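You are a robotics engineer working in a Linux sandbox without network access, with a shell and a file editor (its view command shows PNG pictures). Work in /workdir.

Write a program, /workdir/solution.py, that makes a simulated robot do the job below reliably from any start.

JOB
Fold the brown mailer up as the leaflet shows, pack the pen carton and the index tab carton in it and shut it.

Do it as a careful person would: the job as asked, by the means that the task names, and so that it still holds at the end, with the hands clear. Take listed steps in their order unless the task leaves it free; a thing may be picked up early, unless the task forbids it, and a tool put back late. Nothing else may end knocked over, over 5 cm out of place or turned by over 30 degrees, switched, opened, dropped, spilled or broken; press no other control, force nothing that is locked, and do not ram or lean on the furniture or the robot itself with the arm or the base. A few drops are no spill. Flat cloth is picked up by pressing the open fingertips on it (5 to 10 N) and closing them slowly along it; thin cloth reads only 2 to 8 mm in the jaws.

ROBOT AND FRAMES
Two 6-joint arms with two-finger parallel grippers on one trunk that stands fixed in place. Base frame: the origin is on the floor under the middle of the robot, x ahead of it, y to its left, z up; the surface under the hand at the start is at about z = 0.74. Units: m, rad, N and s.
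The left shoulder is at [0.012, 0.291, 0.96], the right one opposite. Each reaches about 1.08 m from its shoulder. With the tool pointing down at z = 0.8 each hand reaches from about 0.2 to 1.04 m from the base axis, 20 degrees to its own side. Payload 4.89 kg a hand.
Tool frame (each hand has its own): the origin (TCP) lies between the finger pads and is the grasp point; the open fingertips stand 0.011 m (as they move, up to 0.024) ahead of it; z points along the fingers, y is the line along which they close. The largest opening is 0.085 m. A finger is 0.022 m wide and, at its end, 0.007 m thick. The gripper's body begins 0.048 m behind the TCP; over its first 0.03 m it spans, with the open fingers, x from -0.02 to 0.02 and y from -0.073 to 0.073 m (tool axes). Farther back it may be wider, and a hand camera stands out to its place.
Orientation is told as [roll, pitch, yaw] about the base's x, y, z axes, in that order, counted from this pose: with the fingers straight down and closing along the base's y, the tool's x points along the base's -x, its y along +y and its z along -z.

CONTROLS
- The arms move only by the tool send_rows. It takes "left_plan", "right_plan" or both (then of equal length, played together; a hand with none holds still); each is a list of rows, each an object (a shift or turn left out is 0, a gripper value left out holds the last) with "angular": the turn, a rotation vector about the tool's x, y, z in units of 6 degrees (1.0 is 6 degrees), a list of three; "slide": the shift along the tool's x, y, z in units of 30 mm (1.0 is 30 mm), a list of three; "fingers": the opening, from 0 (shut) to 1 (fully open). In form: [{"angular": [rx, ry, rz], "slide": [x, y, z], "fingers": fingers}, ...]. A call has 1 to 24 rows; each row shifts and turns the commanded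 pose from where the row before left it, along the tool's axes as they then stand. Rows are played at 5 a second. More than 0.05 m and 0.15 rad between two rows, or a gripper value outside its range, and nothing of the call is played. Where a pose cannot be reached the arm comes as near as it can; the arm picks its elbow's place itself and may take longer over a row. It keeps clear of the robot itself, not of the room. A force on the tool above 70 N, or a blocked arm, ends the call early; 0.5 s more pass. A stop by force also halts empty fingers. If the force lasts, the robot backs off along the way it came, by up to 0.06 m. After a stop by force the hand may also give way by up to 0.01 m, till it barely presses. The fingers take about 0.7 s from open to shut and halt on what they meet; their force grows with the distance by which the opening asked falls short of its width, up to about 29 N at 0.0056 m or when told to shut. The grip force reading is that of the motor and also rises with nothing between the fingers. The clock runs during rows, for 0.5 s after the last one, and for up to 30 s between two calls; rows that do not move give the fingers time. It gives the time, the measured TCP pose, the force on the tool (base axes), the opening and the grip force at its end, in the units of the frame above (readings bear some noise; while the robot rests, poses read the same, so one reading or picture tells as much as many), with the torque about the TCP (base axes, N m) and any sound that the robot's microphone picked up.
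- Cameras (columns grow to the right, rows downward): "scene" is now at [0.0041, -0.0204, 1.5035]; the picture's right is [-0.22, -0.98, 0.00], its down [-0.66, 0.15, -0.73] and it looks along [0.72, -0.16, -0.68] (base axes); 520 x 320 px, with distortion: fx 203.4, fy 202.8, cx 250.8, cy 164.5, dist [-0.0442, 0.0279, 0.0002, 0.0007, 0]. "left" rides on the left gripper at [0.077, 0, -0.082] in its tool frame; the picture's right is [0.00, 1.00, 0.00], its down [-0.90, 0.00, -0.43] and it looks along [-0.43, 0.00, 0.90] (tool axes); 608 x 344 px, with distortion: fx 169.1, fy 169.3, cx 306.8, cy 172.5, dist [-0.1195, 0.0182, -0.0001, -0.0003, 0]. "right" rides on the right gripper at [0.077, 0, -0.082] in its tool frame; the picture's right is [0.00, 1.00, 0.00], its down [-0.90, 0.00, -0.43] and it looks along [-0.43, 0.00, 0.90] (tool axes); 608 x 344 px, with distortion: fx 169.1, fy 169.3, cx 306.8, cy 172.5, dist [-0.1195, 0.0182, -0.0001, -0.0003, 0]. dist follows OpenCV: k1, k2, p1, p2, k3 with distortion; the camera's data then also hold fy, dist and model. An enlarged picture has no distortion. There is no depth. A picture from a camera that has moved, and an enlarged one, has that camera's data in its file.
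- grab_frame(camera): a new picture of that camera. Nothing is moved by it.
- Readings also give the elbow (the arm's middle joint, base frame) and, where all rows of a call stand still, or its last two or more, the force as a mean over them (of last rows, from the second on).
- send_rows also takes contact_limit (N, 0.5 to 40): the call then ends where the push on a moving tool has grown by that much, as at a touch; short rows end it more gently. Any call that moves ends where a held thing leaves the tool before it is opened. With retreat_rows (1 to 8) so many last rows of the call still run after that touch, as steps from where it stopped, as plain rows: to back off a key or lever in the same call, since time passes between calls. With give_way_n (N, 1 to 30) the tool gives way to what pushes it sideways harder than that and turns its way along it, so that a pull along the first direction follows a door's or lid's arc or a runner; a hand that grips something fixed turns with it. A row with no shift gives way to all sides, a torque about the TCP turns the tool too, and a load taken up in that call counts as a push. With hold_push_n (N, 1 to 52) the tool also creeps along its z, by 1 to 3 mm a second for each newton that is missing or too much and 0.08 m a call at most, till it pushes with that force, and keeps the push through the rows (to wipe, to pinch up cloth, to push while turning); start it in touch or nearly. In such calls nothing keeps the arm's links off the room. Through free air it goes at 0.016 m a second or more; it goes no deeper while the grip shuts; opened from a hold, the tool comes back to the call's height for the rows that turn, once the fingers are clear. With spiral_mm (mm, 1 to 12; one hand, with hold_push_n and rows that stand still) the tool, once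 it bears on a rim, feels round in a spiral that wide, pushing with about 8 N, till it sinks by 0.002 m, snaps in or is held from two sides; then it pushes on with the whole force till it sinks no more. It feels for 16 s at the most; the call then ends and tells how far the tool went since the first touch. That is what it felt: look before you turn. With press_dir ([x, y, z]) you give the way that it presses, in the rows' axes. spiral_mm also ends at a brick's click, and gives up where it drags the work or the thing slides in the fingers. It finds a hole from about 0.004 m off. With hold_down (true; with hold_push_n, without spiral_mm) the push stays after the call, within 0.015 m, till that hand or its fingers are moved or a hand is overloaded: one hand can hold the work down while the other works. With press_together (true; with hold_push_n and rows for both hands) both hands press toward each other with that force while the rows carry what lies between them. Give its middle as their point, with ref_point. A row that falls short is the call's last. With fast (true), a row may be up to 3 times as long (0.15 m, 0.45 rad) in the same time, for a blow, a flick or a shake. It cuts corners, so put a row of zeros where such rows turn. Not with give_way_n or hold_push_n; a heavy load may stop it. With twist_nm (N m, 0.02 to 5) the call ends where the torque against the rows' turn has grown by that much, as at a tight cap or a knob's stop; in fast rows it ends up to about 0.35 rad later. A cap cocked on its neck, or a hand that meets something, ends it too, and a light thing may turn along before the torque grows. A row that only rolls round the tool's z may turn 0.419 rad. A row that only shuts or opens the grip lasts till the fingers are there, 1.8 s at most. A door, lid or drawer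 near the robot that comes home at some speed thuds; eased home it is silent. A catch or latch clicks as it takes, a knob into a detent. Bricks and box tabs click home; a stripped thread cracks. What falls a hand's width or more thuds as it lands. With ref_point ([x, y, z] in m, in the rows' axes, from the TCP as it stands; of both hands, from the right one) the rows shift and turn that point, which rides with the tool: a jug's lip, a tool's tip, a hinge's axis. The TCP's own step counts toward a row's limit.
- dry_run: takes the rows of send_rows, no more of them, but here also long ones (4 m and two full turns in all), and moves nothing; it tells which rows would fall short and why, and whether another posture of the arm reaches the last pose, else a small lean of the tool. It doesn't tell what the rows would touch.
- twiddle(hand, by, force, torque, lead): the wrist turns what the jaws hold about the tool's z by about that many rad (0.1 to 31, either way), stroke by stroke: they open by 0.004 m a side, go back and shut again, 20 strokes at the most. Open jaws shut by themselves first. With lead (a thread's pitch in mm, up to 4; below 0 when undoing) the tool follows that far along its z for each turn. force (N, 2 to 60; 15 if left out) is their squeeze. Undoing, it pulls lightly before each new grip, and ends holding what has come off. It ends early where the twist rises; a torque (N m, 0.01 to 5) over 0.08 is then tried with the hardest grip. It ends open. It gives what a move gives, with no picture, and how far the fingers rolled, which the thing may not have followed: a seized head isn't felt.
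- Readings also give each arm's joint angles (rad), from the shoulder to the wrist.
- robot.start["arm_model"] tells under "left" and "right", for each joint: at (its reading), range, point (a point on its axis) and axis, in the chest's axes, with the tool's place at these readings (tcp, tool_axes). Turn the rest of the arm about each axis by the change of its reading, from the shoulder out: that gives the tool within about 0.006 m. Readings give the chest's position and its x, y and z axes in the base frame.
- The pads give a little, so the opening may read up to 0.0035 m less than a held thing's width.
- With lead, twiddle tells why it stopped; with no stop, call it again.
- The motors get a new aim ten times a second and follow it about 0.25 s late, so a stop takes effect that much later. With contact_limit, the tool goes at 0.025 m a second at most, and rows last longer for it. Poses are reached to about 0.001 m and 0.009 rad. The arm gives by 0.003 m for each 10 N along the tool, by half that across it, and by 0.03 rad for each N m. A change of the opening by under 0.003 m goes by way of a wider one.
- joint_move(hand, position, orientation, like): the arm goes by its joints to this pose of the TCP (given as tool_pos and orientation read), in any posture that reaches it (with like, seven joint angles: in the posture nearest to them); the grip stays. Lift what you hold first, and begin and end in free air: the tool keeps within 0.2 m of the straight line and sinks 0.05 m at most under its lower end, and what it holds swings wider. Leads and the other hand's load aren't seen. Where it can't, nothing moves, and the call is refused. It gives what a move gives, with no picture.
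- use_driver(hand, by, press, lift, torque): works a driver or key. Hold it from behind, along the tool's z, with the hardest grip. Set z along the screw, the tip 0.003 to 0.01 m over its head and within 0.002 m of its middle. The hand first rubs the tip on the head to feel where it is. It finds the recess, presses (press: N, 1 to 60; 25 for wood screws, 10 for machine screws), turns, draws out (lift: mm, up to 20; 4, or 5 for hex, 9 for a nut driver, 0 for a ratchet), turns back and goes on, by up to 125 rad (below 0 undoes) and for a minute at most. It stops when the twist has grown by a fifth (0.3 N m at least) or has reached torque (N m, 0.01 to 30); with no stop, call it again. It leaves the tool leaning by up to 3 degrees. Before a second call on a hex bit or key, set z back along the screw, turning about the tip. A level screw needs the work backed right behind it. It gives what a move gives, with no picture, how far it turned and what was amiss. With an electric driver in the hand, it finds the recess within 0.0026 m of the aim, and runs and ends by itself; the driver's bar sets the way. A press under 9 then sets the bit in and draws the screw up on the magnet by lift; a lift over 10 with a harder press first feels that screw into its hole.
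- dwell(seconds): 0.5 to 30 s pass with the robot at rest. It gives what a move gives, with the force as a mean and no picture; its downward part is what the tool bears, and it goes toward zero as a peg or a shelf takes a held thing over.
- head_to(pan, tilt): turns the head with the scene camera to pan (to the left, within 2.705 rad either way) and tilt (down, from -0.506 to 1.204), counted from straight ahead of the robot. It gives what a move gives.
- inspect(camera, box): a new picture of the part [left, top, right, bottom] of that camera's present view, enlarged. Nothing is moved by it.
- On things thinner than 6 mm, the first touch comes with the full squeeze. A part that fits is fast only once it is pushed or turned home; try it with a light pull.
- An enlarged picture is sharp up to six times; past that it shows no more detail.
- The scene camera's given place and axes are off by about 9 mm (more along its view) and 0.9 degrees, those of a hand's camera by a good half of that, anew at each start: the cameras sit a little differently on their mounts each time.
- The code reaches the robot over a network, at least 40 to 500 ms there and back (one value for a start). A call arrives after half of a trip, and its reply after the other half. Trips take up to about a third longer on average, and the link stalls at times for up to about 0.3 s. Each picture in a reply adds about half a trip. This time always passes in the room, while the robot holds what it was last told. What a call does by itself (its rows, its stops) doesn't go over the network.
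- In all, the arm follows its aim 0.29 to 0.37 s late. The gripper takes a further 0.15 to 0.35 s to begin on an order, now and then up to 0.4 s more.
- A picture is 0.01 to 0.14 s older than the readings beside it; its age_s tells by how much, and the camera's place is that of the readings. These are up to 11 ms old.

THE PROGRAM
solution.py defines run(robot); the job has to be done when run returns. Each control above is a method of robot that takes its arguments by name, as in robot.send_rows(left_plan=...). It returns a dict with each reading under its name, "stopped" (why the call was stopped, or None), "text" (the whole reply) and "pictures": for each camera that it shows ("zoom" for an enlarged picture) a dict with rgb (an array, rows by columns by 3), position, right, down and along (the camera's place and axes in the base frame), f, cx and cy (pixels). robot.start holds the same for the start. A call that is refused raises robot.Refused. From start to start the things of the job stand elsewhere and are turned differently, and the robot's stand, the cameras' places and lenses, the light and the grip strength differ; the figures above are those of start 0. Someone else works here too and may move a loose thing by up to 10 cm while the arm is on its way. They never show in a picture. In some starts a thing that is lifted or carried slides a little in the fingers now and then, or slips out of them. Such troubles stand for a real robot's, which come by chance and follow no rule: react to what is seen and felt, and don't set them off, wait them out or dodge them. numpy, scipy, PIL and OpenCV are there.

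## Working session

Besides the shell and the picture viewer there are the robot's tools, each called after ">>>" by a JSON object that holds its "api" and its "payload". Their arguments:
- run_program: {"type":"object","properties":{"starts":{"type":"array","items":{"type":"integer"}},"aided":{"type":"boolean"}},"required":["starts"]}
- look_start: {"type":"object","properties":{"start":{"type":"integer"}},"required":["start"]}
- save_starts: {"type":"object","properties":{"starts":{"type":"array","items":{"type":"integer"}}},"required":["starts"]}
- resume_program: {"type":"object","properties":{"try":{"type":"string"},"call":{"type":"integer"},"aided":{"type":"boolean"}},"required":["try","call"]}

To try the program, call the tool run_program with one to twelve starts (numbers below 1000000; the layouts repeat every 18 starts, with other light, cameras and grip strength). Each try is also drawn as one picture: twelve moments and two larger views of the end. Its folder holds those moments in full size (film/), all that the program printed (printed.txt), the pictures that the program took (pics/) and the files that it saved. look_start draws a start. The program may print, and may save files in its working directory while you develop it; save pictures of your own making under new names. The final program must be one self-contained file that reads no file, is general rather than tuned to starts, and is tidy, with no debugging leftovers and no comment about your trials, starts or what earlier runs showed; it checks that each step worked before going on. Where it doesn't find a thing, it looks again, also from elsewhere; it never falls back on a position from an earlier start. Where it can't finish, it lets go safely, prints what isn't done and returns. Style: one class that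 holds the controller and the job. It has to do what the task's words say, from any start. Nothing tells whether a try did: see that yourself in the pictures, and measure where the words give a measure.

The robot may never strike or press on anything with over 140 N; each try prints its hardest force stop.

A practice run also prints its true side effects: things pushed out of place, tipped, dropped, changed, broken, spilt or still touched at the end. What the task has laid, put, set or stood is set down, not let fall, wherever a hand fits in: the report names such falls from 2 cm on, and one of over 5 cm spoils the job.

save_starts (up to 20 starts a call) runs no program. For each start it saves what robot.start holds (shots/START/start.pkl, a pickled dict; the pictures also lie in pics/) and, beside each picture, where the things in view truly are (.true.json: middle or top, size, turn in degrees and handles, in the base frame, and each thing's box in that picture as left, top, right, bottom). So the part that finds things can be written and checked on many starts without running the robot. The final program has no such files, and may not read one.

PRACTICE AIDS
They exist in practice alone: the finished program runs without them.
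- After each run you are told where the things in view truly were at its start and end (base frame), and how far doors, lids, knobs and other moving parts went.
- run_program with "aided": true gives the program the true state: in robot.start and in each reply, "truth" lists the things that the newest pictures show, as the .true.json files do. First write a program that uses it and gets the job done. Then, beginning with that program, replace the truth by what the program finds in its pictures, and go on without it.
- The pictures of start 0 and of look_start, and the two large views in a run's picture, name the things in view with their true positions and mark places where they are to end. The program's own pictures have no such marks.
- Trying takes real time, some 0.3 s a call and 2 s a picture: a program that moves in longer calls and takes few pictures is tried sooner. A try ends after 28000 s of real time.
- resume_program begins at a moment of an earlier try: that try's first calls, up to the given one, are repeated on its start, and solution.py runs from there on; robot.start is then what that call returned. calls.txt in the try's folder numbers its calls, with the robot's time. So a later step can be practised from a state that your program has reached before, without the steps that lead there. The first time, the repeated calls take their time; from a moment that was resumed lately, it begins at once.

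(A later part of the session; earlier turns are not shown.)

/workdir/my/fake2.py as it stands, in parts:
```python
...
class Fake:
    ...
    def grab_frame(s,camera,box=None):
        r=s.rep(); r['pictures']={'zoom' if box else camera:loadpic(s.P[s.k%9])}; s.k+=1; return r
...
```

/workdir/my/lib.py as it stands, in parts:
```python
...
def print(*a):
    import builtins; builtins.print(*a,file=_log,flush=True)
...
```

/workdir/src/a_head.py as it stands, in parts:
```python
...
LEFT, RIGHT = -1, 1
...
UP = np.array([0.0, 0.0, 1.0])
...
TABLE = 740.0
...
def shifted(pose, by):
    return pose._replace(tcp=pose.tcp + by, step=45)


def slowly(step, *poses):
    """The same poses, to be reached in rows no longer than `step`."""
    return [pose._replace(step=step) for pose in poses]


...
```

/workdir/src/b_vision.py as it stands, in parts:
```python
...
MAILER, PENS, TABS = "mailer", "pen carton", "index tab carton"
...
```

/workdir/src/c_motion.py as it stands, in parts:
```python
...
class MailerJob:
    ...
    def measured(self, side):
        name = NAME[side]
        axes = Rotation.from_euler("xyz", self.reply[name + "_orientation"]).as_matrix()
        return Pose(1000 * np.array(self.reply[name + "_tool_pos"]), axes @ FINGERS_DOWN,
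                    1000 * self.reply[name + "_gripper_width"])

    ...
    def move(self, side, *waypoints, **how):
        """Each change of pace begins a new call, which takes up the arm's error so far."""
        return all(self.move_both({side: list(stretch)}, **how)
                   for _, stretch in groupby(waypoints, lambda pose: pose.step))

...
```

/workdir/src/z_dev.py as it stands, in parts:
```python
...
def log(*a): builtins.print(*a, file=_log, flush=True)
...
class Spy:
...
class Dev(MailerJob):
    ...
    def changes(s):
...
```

```bash
cd /workdir && cat src/b_vision.py; cat src/z_dev.py; cat my/build.py; cat my/sub.py
```

```text
# ---------------------------------------------------------------------------- the things
#
# A thing is a tree of flat panels. Its state is a dict of its "x", "y" and "yaw" on the
# table and of the fold of each panel. A panel's frame has its origin on its hinge, and its
# axes are those of the mailer as long as that lies flat.

Panel = namedtuple("Panel", "parent hinge corners rim outward thickness")
MAILER, PENS, TABS = "mailer", "pen carton", "index tab carton"
CARTON_SIZE = {PENS: (150, 45), TABS: (80, 50)}
CARTON_HEIGHT, GRASP_HEIGHT = 18, 7
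CARD = 3
WALL_X, WALL_HEIGHT = 89.5, 64.2
INSIDE = np.array([84.7, 52.4])
LIFT = 80


def panel(parent, hinge, outline, thickness=CARD):
    outline = np.array(outline, np.float32)
    if cv2.contourArea(outline, oriented=True) < 0:
        outline = outline[::-1]
    outline = np.pad(outline, [(0, 0), (0, 1)])
    corners = np.vstack([np.linspace(a, b, int(np.linalg.norm(b - a) / 9) + 1, endpoint=False)
                         for a, b in zip(outline, np.roll(outline, -1, axis=0))])
    pieces = np.roll(corners, -1, axis=0) - corners
    long = np.linalg.norm(pieces, axis=1) > 5
    return Panel(parent, np.array([*hinge, 0.0]), corners, (corners + pieces / 2)[long],
                 unit(np.cross(pieces, UP))[long], thickness)


def mirrored(*right_half):
    return [*right_half, *[(-x, y) for x, y in reversed(right_half)]]


def mailer_panels():
    panels = {
        "base": panel(None, (0, 0), mirrored((93.1, -53.9), (93.1, 53.9))),
        "front": panel("base", (0, -53.9), mirrored((6, -51), (11, -61.2), (90, -61.2), (90, 0))),
        "back": panel("base", (0, 53.9), mirrored((90, 0), (90, 60.8))),
        "lid": panel("back", (0, 60.8), mirrored((82, 0), (82, 104.7))),
        "tuck": panel("lid", (0, 104.7), mirrored((77, 0), (77, 35), (71, 48), (57, 54.6))),
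    }
    ear = np.array([(0, 4), (50, 4.6), (50, 42.6), (25.7, 56.6), (0, 58)])
    wing = [(0, 2.8), (12.5, 6.8), (24.5, 13.8), (38.5, 27.3), (51.2, 46.3), (51.2, 79.6),
            (0, 97.3)]
    inner = mirrored((51.2, 0), (48.1, 59.3), (37, 59.3), (36, 62), (21, 62), (20, 59.3))
    for side in NAME:
        for name, parent, hinge, outline in [
            ("front ear", "front", 90, ear * [1, -1]),
            ("back ear", "back", 90, ear),
            ("wing", "lid", 82.5, wing),
            ("outer", "base", 93.1, np.fliplr(mirrored((55.5, 0), (55.5, 61.2)))),
            ("top", (side, "outer"), 61.2, np.fliplr(mirrored((53, 0), (53, 6.8)))),
            ("inner", (side, "top"), 6.8, np.fliplr(inner)),
        ]:
            panels[side, name] = panel(parent, (side * hinge, 0), np.multiply(outline, [side, 1]))
    return panels


PANELS = {MAILER: mailer_panels()} | {
    carton: {"base": panel(None, (0, 0), mirrored((x / 2, -y / 2), (x / 2, y / 2)), CARTON_HEIGHT)}
    for carton, (x, y) in CARTON_SIZE.items()}


def frames(thing, state):
    """The origin and the axes of each panel of a thing."""
    result = {}
    for name, part in PANELS[thing].items():
        if part.parent is None:
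            origin = [state["x"], state["y"], TABLE + part.thickness / 2 + state.get("z", 0)]
            tilt = turned([state.get("roll", 0), state.get("pitch", 0), 0])
            result[name] = np.array(origin), turned(UP * state["yaw"]) @ tilt
        else:
            origin, axes = result[part.parent]
            fold = turned(unit(np.cross(part.hinge, UP)) * state.get(name, 0))
            result[name] = origin + axes @ part.hinge, axes @ fold
    return result


def rims(thing, state):
    """Points on all panels' rims, with the way outward and the way to a face at each."""
    result = []
    for name, (origin, axes) in frames(thing, state).items():
        part = PANELS[thing][name]
        to_face = np.tile(axes[:, 2] * part.thickness / 2, (len(part.rim), 1))
        result.append([origin + part.rim @ axes.T, part.outward @ axes.T, to_face])
    return np.concatenate(result, axis=1)


def moved(state, shift):
    return state | {"x": state["x"] + shift[0], "y": state["y"] + shift[1]}


def locked_side(side):
    return {(side, "front ear"): 90, (side, "back ear"): 90,
            (side, "outer"): 90, (side, "top"): 81, (side, "inner"): 99}


def sweep(fold, radius):
    """Where the middle of the shut fingertips is, out from a hinge and ahead, to fold a flap."""
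    off = (CARD / 2 + PAD_DEPTH * np.sign(cos(fold))) * np.sqrt(abs(cos(fold)))
    return radius * cos(fold) + CARD / 2 * sin(fold), radius * sin(fold) - off


# How the flat mailer slides: its centre of mass, the radius at which the table's friction
# acts, and spots on its rim (X, Y, direction) at which a push turns it to the left.
BALANCE = np.array([0.0, 50.0, 0.0])
FRICTION_RADIUS = 125
PUSH_SPOTS = [(190, -49.7, 90), (-190, 49.7, -90), (77, 241, 180), (-140, -82, 0)]


def balance_point(state):
    return [state["x"], state["y"], TABLE] + turned(UP * state["yaw"]) @ BALANCE


def turning_push(state, contact, turn):
    """The flat mailer's states while a push turns it, and the poses of the pushing finger."""
    mirror = np.array([np.sign(turn), 1, 1])
    spot, push = mirror * [*contact[:2], 0], mirror * [cos(contact[2]), sin(contact[2]), 0]
    pivot = BALANCE + np.cross(UP, push) * FRICTION_RADIUS ** 2 / np.cross(spot - BALANCE, push)[2]
    fixed = [state["x"], state["y"], TABLE] + turned(UP * state["yaw"]) @ pivot
    roll = wrap(state["yaw"] + turn / 2 + heading_of(push) + 90, 180) - turn / 2

    def finger(angle, off=0):
        lever = spot - (PAD_DEPTH + off) * push - pivot
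        return tips_at(fixed + turned(UP * (state["yaw"] + angle)) @ lever,
                       leaning(0, 0, roll + angle))

    angles, states = np.linspace(0, turn, 9), []
    for yaw in state["yaw"] + angles:
        x, y, _ = fixed - turned(UP * yaw) @ pivot
        states.append({"x": x, "y": y, "yaw": yaw})
    return states, [finger(0, 9), *map(finger, angles), finger(turn, 8)]


# ---------------------------------------------------------------------------- seeing
#
# Things are found by laying their outlines on the edges of their colours in the pictures.

View = namedtuple("View", "camera place axes focal centre distortion tint")
MOUNT_DOUBT = {"left": [5] * 3 + [0.6] * 3, "right": [5] * 3 + [0.6] * 3,
               "scene": [10, 10, 20] + [1] * 3}
PLACE_DOUBT = {"x": 10, "y": 10, "yaw": 5}
LID_DOUBT = {"back": 10, "lid": 3}
ANYWHERE = {"x": WORK_AREA[0], "y": WORK_AREA[1], "yaw": 0}
CARD_OVER_TABLE = np.array([0.096, 0.096, -0.2])


def view_of(camera, picture):
    """A picture's tint is the log of its red over green, of green over blue, and of green."""
    red, green, blue = cv2.split(np.log(2 + cv2.GaussianBlur(
        np.float32(picture["rgb"]), (0, 0), 0.6)))
    left, _, right = np.linalg.svd([picture[key] for key in ("right", "down", "along")])
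    return View(camera, 1000 * np.array(picture["position"]), (left @ right).T,
                np.array([picture["f"], picture.get("fy", picture["f"])]),
                np.array([picture["cx"], picture["cy"]]) - 0.5, picture.get("dist", [0] * 5),
                np.dstack([red - green, green - blue, green]))


def remounted(view, state):
    """A view with its camera shifted and turned on its mount as a state says."""
    error = np.array([state.get((view.camera, i), 0) for i in range(6)])
    return view._replace(place=view.place + view.axes @ error[:3],
                         axes=view.axes @ turned(error[3:]))


def project(view, points):
    local = (points - view.place) @ view.axes
    x, y = np.moveaxis(local[..., :2] / np.maximum(local[..., 2:], 5), -1, 0)
    k1, k2, p1, p2, _ = view.distortion
    r = np.minimum(x * x + y * y, 7)
    gain = 1 + k1 * r + k2 * r * r + 2 * p1 * y + 2 * p2 * x
    return np.stack([x * gain + p2 * r, y * gain + p1 * r], -1) * view.focal + view.centre


def sample(image, pixels, beyond=0.0):
    """Values of an image at a two-dimensional array of pixels."""
    pixels = np.float32(np.clip(pixels, -9, 9999))
    return cv2.remap(image, pixels, None, cv2.INTER_LINEAR, borderValue=(beyond,) * 3)


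def likeness(thing, view):
    """+1 where a view has the colour of a thing, -1 where not, 0 where it is too dark."""
    red, yellow, light = cv2.split(view.tint)
    if thing == MAILER:
        card = np.minimum((red + 0.055) / 0.04, (0.25 - red) / 0.05)
        return np.clip(card, -1, 1) * np.clip(5 * (light + 1.5), 0, 1)
    if thing == PENS:
        tests = (-0.65 - red - yellow) / 0.25, (light - yellow + 1.2) / 0.2
    else:
        shaded_card = np.clip(0.15 - 0.15 * light, 0.12, 0.27)
        tests = ((red + yellow - 0.3) / 0.2, (red - shaded_card) / 0.06, yellow / 0.1,
                 (light + 1.5) / 0.2)
    value = np.clip(np.min(tests, axis=0), -1, 1)
    printed = np.zeros(value.shape, np.uint8)
    for blob in cv2.findContours(np.uint8(value > 0), cv2.RETR_EXTERNAL, cv2.CHAIN_APPROX_NONE)[0]:
        cv2.fillPoly(printed, [cv2.convexHull(blob)], 1)
    value[cv2.erode(printed, None) > 0] = 1
    return value


def silhouette(thing, state, view):
    mask = np.zeros(view.tint.shape[:2], np.float32)
    for name, (origin, axes) in frames(thing, state).items():
        part = PANELS[thing][name]
        for z in np.linspace(-0.5, 0.5, part.thickness // CARD + 2) * part.thickness:
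            pixels = project(view, origin + (part.corners + z * UP) @ axes.T)
            cv2.fillPoly(mask, [np.int32(8 * np.clip(pixels, -4e3, 4e3))], 1, shift=3)
    return mask


def scan(thing, state, views, span, turns):
    """The state within `span` of a guess, and turned by one of `turns`, that fits best."""
    step = 12 if thing == MAILER else 9
    steps = np.arange(-(span // step), span // step + 1) * step
    shifts = grid(steps, steps).reshape(-1, 1, 3)
    middle = np.array([state["x"], state["y"], 0])
    points, outward, _ = rims(thing, state)[:, ::3 if thing == MAILER else 1]
    scores = np.zeros((len(turns), len(shifts)))
    for view in views:
        field = likeness(thing, view)
        beside = project(view, points + step * outward)
        free = sample(silhouette(thing, state, view), beside[None])[0] == 0
        for score, turn in zip(scores, turns if free.any() else []):
            for way in (1, -1):
                probes = (points - way * step * outward - middle)[free] @ turned(UP * turn).T
                score += way * sample(field, project(view, middle + shifts + probes)).sum(1)
    turn, shift = np.unravel_index(scores.argmax(), scores.shape)
    x, y, _ = middle + shifts[shift, 0]
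    return state | {"x": x, "y": y, "yaw": state["yaw"] + turns[turn]}


Edges = namedtuple("Edges", "index face pixels across expected")


def find_edges(thing, state, view, field, reach):
    """Where a view shows the outline, up to `reach` (in pixels, or in mm if those are more)."""
    points, outward, to_face = rims(thing, state)
    pixels = project(view, points)
    tangent = unit(project(view, points + unit(np.cross(outward, to_face))) - pixels)
    normal = tangent[:, ::-1] * [1, -1]
    normal *= np.sign(np.sum((project(view, points + outward) - pixels) * normal, 1))[:, None]
    face = np.sign(np.sum((project(view, points + to_face) - pixels) * normal, 1))[:, None]
    pixels = project(view, points + face * to_face)
    normal *= np.maximum(1, view.focal[0] / np.linalg.norm(points - view.place, axis=1))[:, None]

    def along(image, offsets, beyond=0.0):
        return sample(image, pixels[:, None] + offsets[..., None] * normal[:, None], beyond)

    expected = along(silhouette(thing, state, view), np.array([2.5, 5]), 1.0).max(1) < 0.1
    offsets = np.arange(-reach - 3, reach + 3.1, 0.5)
    kernel = np.sign(np.arange(6, -7, -1))[None] / 12
    contrast = cv2.filter2D(along(field, offsets), -1, kernel)[:, 6:-6]
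    best = np.argmax(contrast - 0.02 * np.abs(offsets[6:-6]), axis=1)
    found = expected & (contrast[np.arange(len(best)), best] > 0.55)
    shift = offsets[6:-6][best, None]
    for _ in range(2):
        shift = shift + along(field, shift + np.array([-0.5, 0, 0.5])).mean(1, keepdims=True)
    across = normal / np.maximum(np.sum(normal ** 2, axis=1, keepdims=True), 1)
    return Edges(np.flatnonzero(found), face[found], (pixels + shift * normal)[found],
                 across[found], np.flatnonzero(expected))


Fit = namedtuple("Fit", "state matched expected")


def fit(thing, state, views, doubt):
    """Refine those values of a state that `doubt` names, with how far off each may be."""
    names, scales = list(doubt), np.array(list(doubt.values()), float)
    start = np.array([state.get(name, 0) for name in names], float)
    fields = [likeness(thing, view) for view in views]

    def state_at(change):
        return state | dict(zip(names, start + scales * change))

    def misses(change, edges):
        now = state_at(change)
        points, _, to_face = rims(thing, now)
        return np.concatenate([
            np.sum((project(remounted(view, now), points[e.index] + e.face * to_face[e.index])
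                    - e.pixels) * e.across, axis=1) for view, e in zip(views, edges)])

    change, nudges = np.zeros(len(names)), np.eye(len(names))
    for reach in (14, 14, 10, 7, 5, 3, 3):
        now = state_at(change)
        edges = [find_edges(thing, now, remounted(view, now), field, reach)
                 for view, field in zip(views, fields)]
        miss = misses(change, edges)
        slope = np.array([misses(change + nudge / 100, edges) - miss for nudge in nudges]) * 100
        for _ in range(4):
            weighted = slope / (1 + (miss / (0.4 * reach)) ** 2) ** 2
            step = -np.linalg.solve(weighted @ slope.T + nudges, weighted @ miss + change)
            change, miss = change + step, miss + step @ slope
    matched = np.concatenate([e.index for e in edges])[np.abs(miss) < 1.8]
    return Fit(state_at(change), matched, np.concatenate([e.expected for e in edges]))


def table_grid(xs, ys):
    return grid(xs, ys) + TABLE * UP


def tint_at(view, points):
    """The tints that a view shows at points, where it shows them and they aren't dark."""
    tints = sample(view.tint, project(view, points), np.nan).reshape(-1, 3)
    tints = tints[~np.isnan(tints[:, 0])]
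    return tints[tints[:, 2] > np.percentile(tints[:, 2], 80) - 0.7]


def front_edge(view):
    """The x of the table's edge, in a view from above the table."""
    xs = np.arange(450, 800.0)
    tint = sample(view.tint, project(view, table_grid(xs, np.arange(-560, 120, 4))), np.nan)
    rise = np.clip(np.nan_to_num(tint[8:] - tint[:-8]) @ [0, 4, 1], 0, 1.5).mean(axis=1)
    return xs[4:-4][rise > 0.9 * rise.max()].mean()


MAP_X, MAP_Y = np.arange(400, 1300, 5), np.arange(-900, 400, 5)


def bare_table(view):
    tint = sample(view.tint, project(view, table_grid(MAP_X, MAP_Y)), -9.0)
    return np.all(abs(tint + CARD_OVER_TABLE) < [0.06, 0.075, 0.8], axis=-1)


def footprint(thing, state, margin=0):
    cells = np.zeros((len(MAP_X), len(MAP_Y)), np.uint8)
    for name, (origin, axes) in frames(thing, state).items():
        x, y, _ = (origin + PANELS[thing][name].corners @ axes.T).T
        cv2.fillPoly(cells, [np.int32(np.c_[y - MAP_Y[0], x - MAP_X[0]] / 5 + 0.5)], 1)
    return distances_to(cells) <= margin


def distances_to(cells):
    return 5 * cv2.distanceTransform(np.uint8(cells == 0), cv2.DIST_L2, 5)


def on_map(values, points):
    cells = (np.atleast_2d(points)[..., 1::-1] - [MAP_Y[0], MAP_X[0]]) / 5
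    return sample(values, cells.reshape(-1, cells.shape[-2], 2)).reshape(cells.shape[:-1])




# DEV ------------------------------------------------------------------------------------
import builtins, pickle, base64, zlib, sys, traceback, time
_log = open('log.txt', 'w')
def log(*a): builtins.print(*a, file=_log, flush=True)
TN = {'front': 'front wall', 'back': 'back wall', 'lid': 'lid', 'tuck': 'tuck flap'}
for _s in NAME:
    for _k, _n in (('front ear',) * 2, ('back ear',) * 2, ('wing', 'lid wing'), ('outer', 'outer wall'), ('top', 'wall top'), ('inner', 'inner wall')):
        TN[_s, _k] = NAME[_s] + ' ' + _n
class Spy:
    def __init__(s, r):
        s.r = r; s.n = CALL0; s.Refused = r.Refused; s.T = {}; s.now = {}; s.start = dict(r.start); s.note(r.start)
        if 'scene' not in s.start.get('pictures', {}): s.start['pictures'] = s.grab_frame(camera='scene')['pictures']
    def note(s, r):
        for t in r.get('truth', []): s.T[t['name']] = s.now[t['name']] = t
        return r
    def __getattr__(s, k):
        def f(**kw):
            s.n += 1
            if k == 'send_rows': s.now = {}
            return s.note(getattr(s.r, k)(**kw))
        return f
def where():
    fs = [f for f in traceback.extract_stack()[:-2] if f.name not in ('move', 'move_both', 'grip', 'look', 'locate', 'recognise', 'send', 'f', '<genexpr>', 'insist', 'track', 'look_into_tray')]
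    return '%s:%d' % (fs[-1].name, fs[-1].lineno)
_fit = fit; FITS = []
def fit(*a):
    r = _fit(*a); FITS.append(r); return r
class Dev(MailerJob):
    shown = {}
    def true_state(s, thing):
        N = s.robot.now
        if thing != MAILER:
            t = N.get(thing)
            return t and {'x': t['centre'][0] * 1e3, 'y': t['centre'][1] * 1e3, 'z': t['centre'][2] * 1e3 - 749, 'yaw': t['yaw'], 'tilt': t['tilt']}
        m = N.get('brown mailer')
        if not m: return None
        A = [0j]; B = [complex(*m['centre'][:2])]
        for k, p in (('back wall', 53.9j), ('front wall', -53.9j), ('left outer wall', -93.1), ('right outer wall', 93.1)):
            if 'brown mailer ' + k in N: A.append(p); B.append(complex(*N['brown mailer ' + k]['pivot'][:2]))
        A = np.array(A); B = np.array(B) * 1e3
        yaw = np.angle(((B - B.mean()) * (A - A.mean()).conj()).sum() + 3500 * np.exp(1j * np.radians(m['yaw'])))
        o = B.mean() - np.exp(1j * yaw) * A.mean()
        return {'x': o.real, 'y': o.imag, 'yaw': np.degrees(yaw), 'tilt': m['tilt']} | {k: s.robot.T['brown mailer ' + n]['now'] for k, n in TN.items() if 'brown mailer ' + n in s.robot.T}
    def changes(s):
        o = []
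        for k, t in s.robot.T.items():
            if 'now' in t and k.startswith('brown') and abs(t['now'] - s.shown.get(k, 0)) > 1.5:
                s.shown[k] = t['now']; o.append(''.join(w[0] for w in k.split()[2:]) + '=%.0f' % t['now'])
        m = s.true_state(MAILER)
        for c in CARTON_SIZE:
            t = s.true_state(c)
            if t and m:
                p = np.array([t['x'] - m['x'], t['y'] - m['y'], 0]) @ turned(UP * m['yaw']); ins = abs(p[0]) < 90 and abs(p[1]) < 55
                p = np.array([p[0], p[1], wrap(t['yaw'] - m['yaw'], 180)] if ins else [t['x'], t['y'], t['yaw']])
                if t['z'] < 25 and abs(p - s.shown.get(c, 999)).max() > 2.5: s.shown[c] = p; o.append('%s%s(%.0f,%.0f,%.0f)' % (c[:3].upper(), 'in' if ins else '', *p))
        return ' '.join(o)
    def send(s, rows, **k):
        super().send(rows, **k); n = s.robot.n; w = where(); o = []
        for h in NAME:
            if h in rows or s.force(h) > 4:
                o.append('%s%s F%.0f w%.0f' % (NAME[h][0].upper(), ' e' + ','.join('%.0f' % v for v in e) if np.linalg.norm(e := s.measured(h).tcp - s.aim[h].tcp) > 2.5 else '', s.force(h), s.measured(h).gap))
        if w.split(':')[0] in SNAP:
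            for c in SNAP[w.split(':')[0]]:
                if c == 'zoom':
                    u = project(s.overview, s.middle(MAILER) + 60 * UP); s.robot.inspect(camera='scene', box=[int(v) for v in (u[0] - 50, u[1] - 31, u[0] + 50, u[1] + 31)])
                else: s.robot.grab_frame(camera=NAME[list(rows)[0] * c] if c in NAME else c)
        log('[%d %.0fs]' % (n, s.reply['time_s']), w, *o, s.changes(), *[l[:200] for l in s.reply['text'].split('\n') if 'joints allow' not in l and not l.startswith(('left_', 'right_', 'time_s', 'chest', 'head '))], (s.reply['stopped'] or '')[:70])
    def recognise(s, thing, views, folds=None, span=130):
        FITS.clear(); g = s.state[thing]; ok = super().recognise(thing, views, folds, span)
        pickle.dump(dict(thing=thing, guess=g, folds=folds, span=span, truth=s.true_state(thing), mounts=s.mounts, tint=s.card_tint, where=where(), n=s.robot.n, state=s.state), open('look%03d.pkl' % s.robot.n, 'wb'))
        s.report(thing, folds, ok); return ok
    def report(s, thing, folds=None, ok=True):
        st = s.state[thing]; t = s.true_state(thing)
        log('  SEE[%d]' % s.robot.n, where(), thing[:3], 'ok' if ok else 'NO', *['%d/%d' % (len(f.matched), len(f.expected)) for f in FITS], '(%.0f,%.0f,%.0f)' % (st['x'], st['y'], st['yaw']),
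            'err %.1f %.1f %.1f' % (st['x'] - t['x'], st['y'] - t['y'], wrap(st['yaw'] - t['yaw'], 360 if thing == MAILER else 180)) + (' tilt%d' % t['tilt'] if t['tilt'] else '') if t else '',
            *['%s=%.0f%s' % (k if isinstance(k, str) else k[1], st.get(k, 0), '(%.0f)' % t[k] if t and k in t else '') for k in folds or ()], '|', s.changes())
    def confirm(s, *rivals):
        st = dict(s.state[MAILER]); r = super().confirm(*rivals); o = []
        for f in rivals:
            d = [(likeness(MAILER, v), silhouette(MAILER, st | f, v) - silhouette(MAILER, st, v)) for v in s.last_views]
            o.append((sum((a * b).sum() for a, b in d), sum(abs(b).sum() for a, b in d)))
        a, b = max(o, key=lambda p: p[0] / max(p[1], 1))
        log('  FOLD', list(rivals[0])[0], '%.0f' % s.state[MAILER][list(rivals[0])[0]], 'rival %+.2f/%d' % (a / max(b, 1), b)); return r
    KEEP = ('aim', 'card_tint', 'mounts', 'state', 'edge', 'clutter', 'right_end')
    def mark(s, name):
        d = {k: getattr(s, k) for k in s.KEEP}; d['aim'] = {h: tuple(p) for h, p in s.aim.items()}; d['n'] = s.robot.n
        pickle.dump(d, open('mark_%s.pkl' % name, 'wb')); log('MARK', name, 'call', s.robot.n, 'real %.0f' % (time.time() - T0))
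    def steps(s):
        S = super().steps(); names = [f.__name__ for _, f in S]
        if RESUME:
            d = pickle.loads(zlib.decompress(base64.b64decode(RESUME[1])))
            for k in s.KEEP: setattr(s, k, d[k])
            s.aim = {h: Pose(*p) for h, p in s.aim.items()}
        def w(f):
            def g():
                s.mark(f.__name__)
                try: f()
                except Exception: log(traceback.format_exc()[-(150 if 'RuntimeError' in traceback.format_exc() else 700):]); s.views(s.middle(MAILER) + 50 * UP, 300); log(s.changes()); raise
                if f.__name__ == 'survey': s.report(MAILER); log('edge', s.edge)
                if f.__name__ == LAST: s.mark((names + ['end'])[names.index(LAST) + 1])
            return g
        return [(n, w(f)) for n, f in S[names.index(RESUME[0]) if RESUME else 0:names.index(LAST) + 1 if LAST else None]]
def run(robot):
    global T0; T0 = time.time()
    Dev(Spy(robot)).run(); log('END real %.0f' % (time.time() - T0))
"""build.py [final] [last=step] [from=rundir:step] [snap=fn:cam,cam;fn:...]"""
import sys,glob,base64,zlib,pickle
A=dict(a.split('=',1) if '=' in a else (a,1) for a in sys.argv[1:])
s=''.join(open(f).read() for f in sorted(glob.glob('/workdir/src/[a-y]_*.py')))
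if 'final' not in A:
    res=None; n=0
    if 'from' in A:
        d,st=A['from'].split(':'); raw=open(glob.glob(f'/workdir/runs/{d}*/mark_{st}.pkl')[0] if '_' not in d else f'/workdir/runs/{d}/mark_{st}.pkl','rb').read(); n=pickle.loads(raw)['n']; res=(st,base64.b64encode(zlib.compress(raw)).decode()); print('resume at call',n)
    snap={p.split(':')[0]:[{'own':1,'other':-1}.get(c,c) for c in p.split(':')[1].split(',')] for p in A.get('snap','').split(';') if p}
    s+='\nRESUME=%r\nCALL0=%d\nLAST=%r\nSNAP=%r\n'%(res,n,A.get('last'),snap)+open('/workdir/src/z_dev.py').read()
    if 'extra' in A: s+=open(A['extra']).read()
open('/workdir/solution.py','w').write(s)
def sub(f,*pairs):
    import glob
    f=glob.glob(f'/workdir/src/{f}_*.py')[0]; s=open(f).read()
    for a,b in zip(pairs[::2],pairs[1::2]):
        assert s.count(a)==1,(s.count(a),a); s=s.replace(a,b)
    open(f,'w').write(s)
def redo(f,name,text):
    """replace the def of that name"""
    import glob,re
    f=glob.glob(f'/workdir/src/{f}_*.py')[0]; s=open(f).read()
    m=re.search(r'^( *)def %s\('%name,s,re.M); ind=len(m.group(1))
    e=re.compile(r'\n+(?=^ {0,%d}\S)|\n*\Z'%ind,re.M).search(s,m.end())
    s=s[:m.start()]+text.strip('\n')+s[e.start():] if text.strip() else s[:m.start()]+s[e.end():]
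    open(f,'w').write(s)
```

```bash
cd /workdir && ls runs | tail -15; ls runs/058_start47; sed -n 125,155p runs/058_start47/calls.txt | cut -c1-260; echo; tail -15 runs/058_start38/calls.txt | cut -c1-260; cat runs/058_start38/printed.txt
```

```text
056_start29
057_start29
058_start35
058_start36
058_start37
058_start38
058_start39
058_start40
058_start41
058_start42
058_start43
058_start45
058_start46
058_start47
059_start38
calls.txt
film
film.png
pics
printed.txt
solution.py
125 197.7 s send_rows
126 198.7 s dwell
127 198.8 s grab_frame
128 198.8 s grab_frame
129 198.9 s inspect
130 203.0 s send_rows
131 204.4 s send_rows
132 208.7 s send_rows
133 211.3 s send_rows
134 214.3 s send_rows
135 215.9 s send_rows
136 217.3 s send_rows
137 218.2 s send_rows
138 220.2 s send_rows
139 221.7 s send_rows
140 222.9 s send_rows
141 223.9 s send_rows
142 224.9 s send_rows
143 230.5 s dwell
144 232.6 s send_rows
145 233.8 s send_rows
146 236.6 s send_rows
147 237.9 s send_rows
148 240.7 s send_rows

12 18.4 s dwell
13 18.6 s grab_frame
14 19.0 s grab_frame
15 19.3 s inspect
16 29.4 s send_rows
17 31.5 s dwell
18 31.8 s grab_frame
19 32.1 s grab_frame
20 32.5 s inspect
21 36.4 s send_rows
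22 38.0 s send_rows
23 42.9 s send_rows
24 45.9 s send_rows
25 47.0 s send_rows
26 50.0 s send_rows
Stopped: stopped in row 21 (right hand): the force on the tool passed its limit at 70 N (the readings are from after the stop); the commanded pose is now the measured one. Not done: bringing the mailer to the table's edge, folding the back wall, folding the front wall, folding the side walls, packing the cartons, folding the lid's flaps, shutting the lid.
```

```bash
cd /workdir && cat > solution.py <<'E'
def run(robot):
    r = robot.start
    print([l for l in r['text'].split('\n') if not l.startswith(('left_','chest','head','right_j','right_e'))], r['stopped'])
    for t in r.get('truth', []):
        if 'right' in t['name'] and 'now' in t: print(t['name'], t['now'])
E
```

```text
(no output)
```

>>> {"api": "resume_program", "payload": {"try": "058_start47", "call": 135, "aided": true}}

```text
start 47: the program ran to its end; ended at 216 s after 0 calls; force stops 0; side effects: order box front is still touched; order box right side is still touched; order box right inner is still touched; picture: runs/060_start47/film.png
truly, at the start (base frame, m): brown mailer middle [0.783, -0.419, 0.741], turned -51.0 degrees; pen carton middle [0.778, -0.088, 0.749], turned 3.0 degrees; brown mailer inside top [0.786, -0.416, 0.743], turned -51.0 degrees; index tab carton middle [0.933, -0.111, 0.749], turned 23.0 degrees; figure six block middle [0.68, 0.082, 0.765], turned -93.0 degrees; brown mailer left front ear middle [0.647, -0.382, 0.741], turned to -0.0 degrees (shut 90.0, open 0.0); brown mailer front wall middle [0.718, -0.472, 0.741], turned to 0.0 degrees (shut 90.0, open 0.0); figure two block middle [0.67, 0.172, 0.765], turned -84.0 degrees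; brown mailer left outer wall middle [0.705, -0.322, 0.741], turned to -0.0 degrees (shut 90.0, open 0.0); brown mailer left wall top middle [0.684, -0.296, 0.741], turned to 0.0 degrees (shut 90.0, open 0.0); brown mailer left inner wall middle [0.663, -0.27, 0.741], turned to 0.0 degrees (shut 90.0, open 0.0); figure three block middle [0.79, 0.057, 0.765], turned -85.0 degrees; brown mailer right front ear middle [0.79, -0.559, 0.741], turned to -0.0 degrees (shut 90.0, open 0.0); brown mailer left back ear middle [0.776, -0.278, 0.741], turned to 0.0 degrees (shut 90.0, open 0.0); word block middle [0.67, 0.282, 0.765], turned -92.0 degrees; brown mailer back wall middle [0.849, -0.365, 0.741], turned to -0.0 degrees (shut 90.0, open 0.0)
truly, at the end (base frame, m): brown mailer middle [0.617, -0.371, 0.742], turned -106.0 degrees; pen carton middle [0.778, -0.088, 0.749], turned 3.0 degrees; brown mailer inside top [0.621, -0.373, 0.743], turned -106.0 degrees; index tab carton middle [0.933, -0.111, 0.749], turned 23.0 degrees; brown mailer right inner wall middle [0.594, -0.449, 0.775], turned to 87.7 degrees (shut 90.0, open 0.0); brown mailer right outer wall middle [0.591, -0.461, 0.772], turned to 89.0 degrees (shut 90.0, open 0.0); brown mailer right back ear middle [0.623, -0.467, 0.772], turned to 89.4 degrees (shut 90.0, open 0.0); brown mailer right wall top middle [0.592, -0.459, 0.803], turned to 80.5 degrees (shut 90.0, open 0.0); brown mailer right front ear middle [0.562, -0.449, 0.771], turned to 89.4 degrees (shut 90.0, open 0.0); brown mailer front wall middle [0.564, -0.356, 0.772], turned to 88.2 degrees (shut 90.0, open 0.0); brown mailer left front ear middle [0.596, -0.247, 0.771], turned to 0.1 degrees (shut 90.0, open 0.0); brown mailer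 right lid wing middle [0.646, -0.489, 0.855], turned to 0.2 degrees (shut 90.0, open 0.0); brown mailer back wall middle [0.671, -0.387, 0.772], turned to 86.4 degrees (shut 90.0, open 0.0); brown mailer left outer wall middle [0.652, -0.252, 0.742], turned to 0.3 degrees (shut 90.0, open 0.0); brown mailer lid middle [0.676, -0.389, 0.855], turned to 0.2 degrees (shut 90.0, open 0.0); brown mailer left wall top middle [0.661, -0.22, 0.742], turned to -0.0 degrees (shut 90.0, open 0.0)
truly, parts that move: brown mailer left front ear turns from 90 (shut) to 0 (open) degrees: -0 at the start, -0 to 0.1 on the way, 0.1 at the end; brown mailer front wall turns from 90 (shut) to 0 (open) degrees: 0 at the start, -0.3 to 103.5 on the way, 88.2 at the end; brown mailer left outer wall turns from 90 (shut) to 0 (open) degrees: -0 at the start, -0 to 0.3 on the way, 0.3 at the end; brown mailer left wall top turns from 90 (shut) to 0 (open) degrees: 0 at the start, 0 to 0 on the way, -0 at the end; brown mailer left inner wall turns from 90 (shut) to 0 (open) degrees: 0 at the start, 0 to 0 on the way, 0 at the end; brown mailer right front ear turns from 90 (shut) to 0 (open) degrees: -0 at the start, -0 to 159 on the way, 89.4 at the end; brown mailer left back ear turns from 90 (shut) to 0 (open) degrees: 0 at the start, -43.5 to 0.1 on the way, -22.6 at the end; brown mailer back wall turns from 90 (shut) to 0 (open) degrees: -0 at the start, -0.2 to 150.6 on the way, 86.4 at the end
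['time_s: 215.9', 'right_tool_pos: [0.6046, -0.4575, 0.783]', 'right_orientation: [0.019, -0.7, -0.3]', 'right_force: [-1.8, 2.4, 6.3]', 'right_mean force: [-1.7, 4.12, 6.31]', 'right_wrist_torque: [0.52, -0.04, 0.04]', 'right_gripper_width: 0.0194', 'right_grasp_force: 18.8', "right joints allow a turn about the tool's z of: [2.967, -2.967]"] None
brown mailer right inner wall 87.7
brown mailer right outer wall 89.0
brown mailer right back ear 89.4
brown mailer right wall top 80.5
brown mailer right front ear 89.4
brown mailer right lid wing 0.2
```

```bash
cd /workdir && for r in $(ls -d runs/05[1-7]*); do if [ -f $r/log.txt ] && grep -q press_side $r/log.txt; then echo $r; grep press_side $r/log.txt | cut -c1-110 | head -9; fi; done | head -50; python my/build.py last=fold_sides snap=press_side_wall_home:zoom
```

```text
(no output)
```

>>> {"api": "run_program", "payload": {"starts": [47], "aided": true}}

```text
start 47: the program ran to its end; ended at 300 s after 202 calls; force stops 0; side effects: none; picture: runs/061_start47/film.png
truly, at the start (base frame, m): brown mailer middle [0.783, -0.419, 0.741], turned -51.0 degrees; pen carton middle [0.778, -0.088, 0.749], turned 3.0 degrees; brown mailer inside top [0.786, -0.416, 0.743], turned -51.0 degrees; index tab carton middle [0.933, -0.111, 0.749], turned 23.0 degrees; figure six block middle [0.68, 0.082, 0.765], turned -93.0 degrees; brown mailer left front ear middle [0.647, -0.382, 0.741], turned to -0.0 degrees (shut 90.0, open 0.0); brown mailer front wall middle [0.718, -0.472, 0.741], turned to 0.0 degrees (shut 90.0, open 0.0); figure two block middle [0.67, 0.172, 0.765], turned -84.0 degrees; brown mailer left outer wall middle [0.705, -0.322, 0.741], turned to -0.0 degrees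 (shut 90.0, open 0.0); brown mailer left wall top middle [0.684, -0.296, 0.741], turned to 0.0 degrees (shut 90.0, open 0.0); brown mailer left inner wall middle [0.663, -0.27, 0.741], turned to 0.0 degrees (shut 90.0, open 0.0); figure three block middle [0.79, 0.057, 0.765], turned -85.0 degrees; brown mailer right front ear middle [0.79, -0.559, 0.741], turned to -0.0 degrees (shut 90.0, open 0.0); brown mailer left back ear middle [0.776, -0.278, 0.741], turned to 0.0 degrees (shut 90.0, open 0.0); word block middle [0.67, 0.282, 0.765], turned -92.0 degrees; brown mailer back wall middle [0.849, -0.365, 0.741], turned to -0.0 degrees (shut 90.0, open 0.0)
truly, at the end (base frame, m): brown mailer middle [0.621, -0.367, 0.741], turned -72.0 degrees; pen carton middle [0.778, -0.088, 0.749], turned 3.0 degrees; index tab carton middle [0.933, -0.111, 0.749], turned 23.0 degrees; brown mailer left wall top middle [0.593, -0.281, 0.804], turned to 69.5 degrees (shut 90.0, open 0.0); brown mailer right wall top middle [0.648, -0.453, 0.803], turned to 81.2 degrees (shut 90.0, open 0.0); brown mailer right front ear middle [0.618, -0.462, 0.772], turned to 89.5 degrees (shut 90.0, open 0.0); brown mailer left inner wall middle [0.595, -0.285, 0.775], turned to 109.2 degrees (shut 90.0, open 0.0); brown mailer right inner wall middle [0.647, -0.449, 0.774], turned to 98.0 degrees (shut 90.0, open 0.0); brown mailer left outer wall middle [0.592, -0.278, 0.772], turned to 89.8 degrees (shut 90.0, open 0.0); brown mailer right outer wall middle [0.649, -0.456, 0.772], turned to 89.6 degrees (shut 90.0, open 0.0); brown mailer right lid wing middle [0.711, -0.447, 0.855], turned to 0.1 degrees (shut 90.0, open 0.0); brown mailer left lid wing middle [0.648, -0.249, 0.855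], turned to 0.0 degrees (shut 90.0, open 0.0); brown mailer right back ear middle [0.679, -0.443, 0.772], turned to 89.4 degrees (shut 90.0, open 0.0); brown mailer front wall middle [0.568, -0.384, 0.772], turned to 87.5 degrees (shut 90.0, open 0.0); brown mailer lid middle [0.68, -0.348, 0.855], turned to 0.1 degrees (shut 90.0, open 0.0); brown mailer back wall middle [0.674, -0.35, 0.772], turned to 86.0 degrees (shut 90.0, open 0.0)
truly, parts that move: brown mailer left front ear turns from 90 (shut) to 0 (open) degrees: -0 at the start, -0 to 155.2 on the way, 89.5 at the end; brown mailer front wall turns from 90 (shut) to 0 (open) degrees: 0 at the start, -0.4 to 103.1 on the way, 87.5 at the end; brown mailer left outer wall turns from 90 (shut) to 0 (open) degrees: -0 at the start, -0 to 90.3 on the way, 89.8 at the end; brown mailer left wall top turns from 90 (shut) to 0 (open) degrees: 0 at the start, 0 to 97.8 on the way, 69.5 at the end; brown mailer left inner wall turns from 90 (shut) to 0 (open) degrees: 0 at the start, 0 to 109.2 on the way, 109.2 at the end; brown mailer right front ear turns from 90 (shut) to 0 (open) degrees: -0 at the start, -0 to 159.1 on the way, 89.5 at the end; brown mailer left back ear turns from 90 (shut) to 0 (open) degrees: 0 at the start, -43.6 to 163.3 on the way, 89.5 at the end; brown mailer back wall turns from 90 (shut) to 0 (open) degrees: -0 at the start, -0.2 to 150.7 on the way, 86 at the end
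Stopped: the left wall hasn't clicked home. Not done: folding the side walls.
```

```bash
cd /workdir && grep -E "press_side|roll_side" runs/061_start47/log.txt | cut -c1-170; for r in $(ls -d runs/04[0-9]*); do if [ -f $r/log.txt ] && grep -q press_side $r/log.txt; then echo $r; grep press_side $r/log.txt | cut -c1-130 | sed 's/press_side_wall_home//' ; fi; done | head -60
```

```text
[130 201s] roll_side_wall:1266 R e-2,-0,-2 F0 w0 bw=86 
[131 204s] roll_side_wall:1266 R e-1,-2,-1 F1 w0 row=8 rwt=4 riw=4 
[132 208s] roll_side_wall:1267 R e1,0,2 F0 w44 row=85 
[133 210s] roll_side_wall:1268 R F2 w44 row=88 rwt=81 riw=12 
[134 213s] roll_side_wall:1270 R F3 w44 rwt=98 riw=55 
[135 215s] press_side_wall_home:1279 L F6 w3 R e1,1,3 F9 w18 rwt=77 riw=92 
[137 217s] press_side_wall_home:1280 L F5 w3 R e0,1,9 F22 w17 rwt=75 riw=96 
[139 218s] press_side_wall_home:1281 L F6 w3 R e0,1,9 F23 w17  
[141 220s] press_side_wall_home:1284 R e-1,-1,9 F23 w9 row=90 rwt=71 riw=109 
[143 221s] press_side_wall_home:1284 L F4 w3 R e-1,-1,14 F36 w10 rwt=81 riw=100 heard: click, click 
[145 222s] press_side_wall_home:1288 R F4 w10  
[165 257s] roll_side_wall:1266 L e-1,2,-2 F1 w0  
[166 258s] roll_side_wall:1266 L e-1,-2,2 F2 w0 low=9 lwt=5 liw=4 
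[167 263s] roll_side_wall:1267 L F1 w44 lfe=89 low=85 
[168 265s] roll_side_wall:1268 L F2 w45 low=90 lwt=82 liw=11 
[169 268s] roll_side_wall:1270 L F2 w45 lwt=98 liw=58 lbe=89 
[170 270s] press_side_wall_home:1279 L e0,-2,5 F9 w19 R F7 w10 lwt=81 liw=87 
[172 272s] press_side_wall_home:1280 L e0,-2,12 F21 w19 R F6 w10 lwt=79 liw=89 
[174 272s] press_side_wall_home:1281 L e0,-2,12 F20 w19 R F5 w10  
[176 274s] press_side_wall_home:1284 L e-0,-2,17 F29 w18 R F5 w10 liw=92 
[178 276s] press_side_wall_home:1284 L e-1,-2,15 F28 w14 lwt=70 liw=105 
[180 277s] press_side_wall_home:1284 L e-1,-2,19 F34 w13  
[182 278s] press_side_wall_home:1284 L e-1,-2,22 F40 w13 liw=107 
[184 279s] press_side_wall_home:1284 L e-0,-2,25 F45 w13  
[186 280s] press_side_wall_home:1284 L e-0,-2,28 F50 w13  
[188 282s] press_side_wall_home:1284 L e-1,-2,30 F56 w13  
[190 283s] press_side_wall_home:1284 L e-1,-2,33 F62 w13  
[193 290s] press_side_wall_home:1288 L F4 w12 liw=109 
runs/040_start11
[104 185s] :1105 L e-1,-3,-0 F10 w3 R e-1,2,2 F12 w22 rwt=45 riw=119 
[105 186s] :1106 L e-0,-3,-0 F10 w3 R e-1,1,8 F22 w18 rwt=50 
[106 187s] :1107 L e-0,-3,-0 F9 w3 R e-1,1,8 F23 w17  
[107 190s] :1110 L F8 w3 R e0,5,12 F39 w27 bw=74 rwt=45 riw=115 
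[108 191s] :1110 L F11 w3 R e0,5,18 F42 w28  
[109 192s] :1110 L F9 w3 R e0,4,22 F58 w27  
[111 200s] :1114 L F8 w3 R e-0,3,-0 F8 w23 bw=77 rwt=50 
runs/040_start8
[130 251s] :1105 R e-1,0,3 F4 w10 riw=109 rwt=69 
[131 252s] :1106 L F6 w3 R e-0,0,3 F7 w10  
[132 254s] :1107 R e-0,-0,3 F6 w9 rwt=72 
[133 255s] :1110 L F7 w3 R e-0,-0,9 F21 w9  
[134 257s] :1110 L F7 w3 R e-0,-0,15 F38 w9 riw=107 
[135 258s] :1110 L F7 w3 R e-1,-0,18 F47 w9 riw=105 rwt=75 
[136 260s] :1110 R e-1,0,21 F50 w9 riw=102 rwt=78 
[137 261s] :1110 L F5 w3 R e-1,0,24 F52 w9 riw=100 rwt=80 heard: click, click 
[138 263s] :1114 R F3 w9  
[160 312s] :1105 L e1,-1,5 F6 w12 low=90 liw=108 lwt=69 
[161 314s] :1106 L e1,-1,10 F15 w11 R F5 w9  
[162 315s] :1107 L e1,-1,9 F16 w10 R F7 w9 liw=110 
[163 317s] :1110 L e0,-1,15 F27 w10 R F8 w9  
[164 318s] :1110 L e0,-1,21 F37 w10 R e1,-2,1 F8 w9  
[165 320s] :1110 L e0,-2,24 F41 w10 R e1,-3,1 F9 w9 liw=101 lwt=80 heard: click, click 
[166 322s] :1114 L F6 w10 R F6 w9 row=90 rbe=90 
runs/041_start11
[105 185s] :1166 R e-0,-2,4 F1 w9 rwt=69 riw=111 stopped in row 5 (right hand): the held thing left the tool; 
[106 187s] :1166 L F3 w3 R F5 w10 riw=109 
[107 188s] :1167 R e0,-1,3 F9 w10  
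[108 190s] :1168 R e0,-1,3 F9 w9  
[109 191s] :1171 R e0,-1,9 F23 w9 rwt=71 
[110 192s] :1171 R e-0,-1,14 F33 w10 rwt=80 riw=100 heard: click, click 
[111 194s] :1175 R F3 w10  
[133 240s] :1166 L e2,-1,5 F11 w16 liw=99 lwt=73 
[134 242s] :1167 L e2,1,2 F1 w10 lwt=81 heard: click, click stopped in row 4 (left hand): the held thing left 
[135 243s] :1167 L F4 w10 R F2 w9  
[136 244s] :1168 L F3 w9  
[137 245s] :1175 L F1 w9  
runs/041_start15
[99 173s] :1166 L F4 w3 R e1,1,4 F7 w18 riw=93 rwt=77 
[100 176s] :1167 R e1,-1,4 F7 w11 riw=109 rwt=70 
[101 177s] :1168 R e1,-1,4 F6 w9  
[102 178s] :1171 R e1,-1,10 F19 w9  
[103 180s] :1171 R e1,-0,15 F31 w10 riw=100 rwt=80 heard: click, click 
[104 181s] :1175 R F4 w10  
[126 229s] :1166 L e3,1,-2 F1 w10 lwt=75 liw=105 stopped in row 5 (left hand): the held thing left the tool; t
[127 230s] :1166 L e3,1,-2 F1 w10 R F1 w10  stopped in row 1 (left hand): the held thing left the tool; the co
[128 231s] :1166 L F2 w10 R F2 w10  
[129 233s] :1167 L e1,-0,3 F5 w10 lwt=79 liw=101 
[130 234s] :1168 L e1,-0,3 F4 w9  
[131 236s] :1171 L e0,-0,9 F16 w10  
[132 237s] :1171 L e0,-0,14 F25 w10  heard: click, click 
[133 238s] :1175 L F2 w10  
runs/041_start4
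[121 220s] :1166 L F5 w3 R e0,2,3 F6 w17 rwt=76 riw=94 
[122 222s] :1167 R F6 w23 rwt=83 riw=96 heard: click, click 
[123 224s] :1168 R F3 w10  
[124 225s] :1175 L F4 w3 R F3 w10  
[146 275s] :1166 L e1,0,3 F3 w13 lwt=70 liw=104 
[147 278s] :1167 L e1,1,3 F7 w11 low=90 liw=109 
```

```bash
cd /workdir && cat > my/x_p47.py <<'E'

def run(robot):
    s = Dev(Spy(robot)); s.state[MAILER] = {'x': 617, 'y': -371, 'yaw': -106}
    side = RIGHT
    log(s.reply['text']); log(s.changes())
    def dz(d, step=2, gap=0): s.move(side, *slowly(step, shifted(s.aim[side], d * UP)._replace(gap=gap))); log('   z %.1f' % (s.measured(side).tcp[2] - TABLE), s.reply['right_force'], s.reply['right_grasp_force'], s.robot.T['brown mailer right wall top']['now'], s.robot.T['brown mailer right inner wall']['now'])
    s.robot.grab_frame(camera='right'); s.robot.grab_frame(camera='left')
    s.aim[side] = shifted(s.aim[side], -30 * UP)
    dz(0); dz(30, 6); dz(3)
    for d in (-6, -6, -6, -4, -3, -3, -3): dz(d)
    dz(28, 6)
E
python my/build.py snap=dz:zoom extra=my/x_p47.py
```

```text
(no output)
```

>>> {"api": "resume_program", "payload": {"try": "058_start47", "call": 143, "aided": true}}

```text
start 47: the program ran to its end; ended at 246 s after 25 calls; force stops 0; side effects: order box front is still touched; order box right side is still touched; order box right roll is still touched; order box right inner is still touched; picture: runs/062_start47/film.png
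truly, at the start (base frame, m): brown mailer middle [0.783, -0.419, 0.741], turned -51.0 degrees; pen carton middle [0.778, -0.088, 0.749], turned 3.0 degrees; brown mailer inside top [0.786, -0.416, 0.743], turned -51.0 degrees; index tab carton middle [0.933, -0.111, 0.749], turned 23.0 degrees; figure six block middle [0.68, 0.082, 0.765], turned -93.0 degrees; brown mailer left front ear middle [0.647, -0.382, 0.741], turned to -0.0 degrees (shut 90.0, open 0.0); brown mailer front wall middle [0.718, -0.472, 0.741], turned to 0.0 degrees (shut 90.0, open 0.0); figure two block middle [0.67, 0.172, 0.765], turned -84.0 degrees; brown mailer left outer wall middle [0.705, -0.322, 0.741], turned to -0.0 degrees (shut 90.0, open 0.0); brown mailer left wall top middle [0.684, -0.296, 0.741], turned to 0.0 degrees (shut 90.0, open 0.0); brown mailer left inner wall middle [0.663, -0.27, 0.741], turned to 0.0 degrees (shut 90.0, open 0.0); figure three block middle [0.79, 0.057, 0.765], turned -85.0 degrees; brown mailer right front ear middle [0.79, -0.559, 0.741], turned to -0.0 degrees (shut 90.0, open 0.0); brown mailer left back ear middle [0.776, -0.278, 0.741], turned to 0.0 degrees (shut 90.0, open 0.0); word block middle [0.67, 0.282, 0.765], turned -92.0 degrees; brown mailer back wall middle [0.849, -0.365, 0.741], turned to -0.0 degrees (shut 90.0, open 0.0)
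truly, at the end (base frame, m): brown mailer middle [0.619, -0.37, 0.748], turned -105.0 degrees; brown mailer inside top [0.623, -0.371, 0.749], turned -105.0 degrees; index tab carton middle [0.933, -0.111, 0.749], turned 23.0 degrees; brown mailer right inner wall middle [0.594, -0.453, 0.779], turned to 89.5 degrees (shut 90.0, open 0.0); brown mailer right outer wall middle [0.592, -0.459, 0.779], turned to 89.6 degrees (shut 90.0, open 0.0); brown mailer right back ear middle [0.624, -0.465, 0.78], turned to 89.5 degrees (shut 90.0, open 0.0); brown mailer right wall top middle [0.592, -0.455, 0.809], turned to 91.0 degrees (shut 90.0, open 0.0); brown mailer right front ear middle [0.565, -0.448, 0.775], turned to 89.5 degrees (shut 90.0, open 0.0); brown mailer front wall middle [0.566, -0.355, 0.775], turned to 91.3 degrees (shut 90.0, open 0.0); brown mailer left front ear middle [0.596, -0.245, 0.773], turned to 0.1 degrees (shut 90.0, open 0.0); brown mailer left outer wall middle [0.652, -0.25, 0.747], turned to 0.3 degrees (shut 90.0, open 0.0); brown mailer right lid wing middle [0.644, -0.484, 0.865], turned to 0.2 degrees (shut 90.0, open 0.0); brown mailer back wall middle [0.671, -0.384, 0.781], turned to 86.4 degrees (shut 90.0, open 0.0); brown mailer left wall top middle [0.661, -0.218, 0.747], turned to -0.0 degrees (shut 90.0, open 0.0); brown mailer left back ear middle [0.71, -0.279, 0.779], turned to -22.5 degrees (shut 90.0, open 0.0); brown mailer lid middle [0.672, -0.384, 0.864], turned to 0.2 degrees (shut 90.0, open 0.0)
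truly, parts that move: brown mailer left front ear turns from 90 (shut) to 0 (open) degrees: -0 at the start, -0 to 0.1 on the way, 0.1 at the end; brown mailer front wall turns from 90 (shut) to 0 (open) degrees: 0 at the start, 0 to 91.3 on the way, 91.3 at the end; brown mailer left outer wall turns from 90 (shut) to 0 (open) degrees: -0 at the start, -0 to 0.3 on the way, 0.3 at the end; brown mailer left wall top turns from 90 (shut) to 0 (open) degrees: 0 at the start, 0 to 0 on the way, -0 at the end; brown mailer left inner wall turns from 90 (shut) to 0 (open) degrees: 0 at the start, 0 to 0 on the way, -0 at the end; brown mailer right front ear turns from 90 (shut) to 0 (open) degrees: -0 at the start, -0 to 89.8 on the way, 89.5 at the end; brown mailer left back ear turns from 90 (shut) to 0 (open) degrees: 0 at the start, -22.5 to 0 on the way, -22.5 at the end; brown mailer back wall turns from 90 (shut) to 0 (open) degrees: -0 at the start, -0 to 86.4 on the way, 86.4 at the end
```

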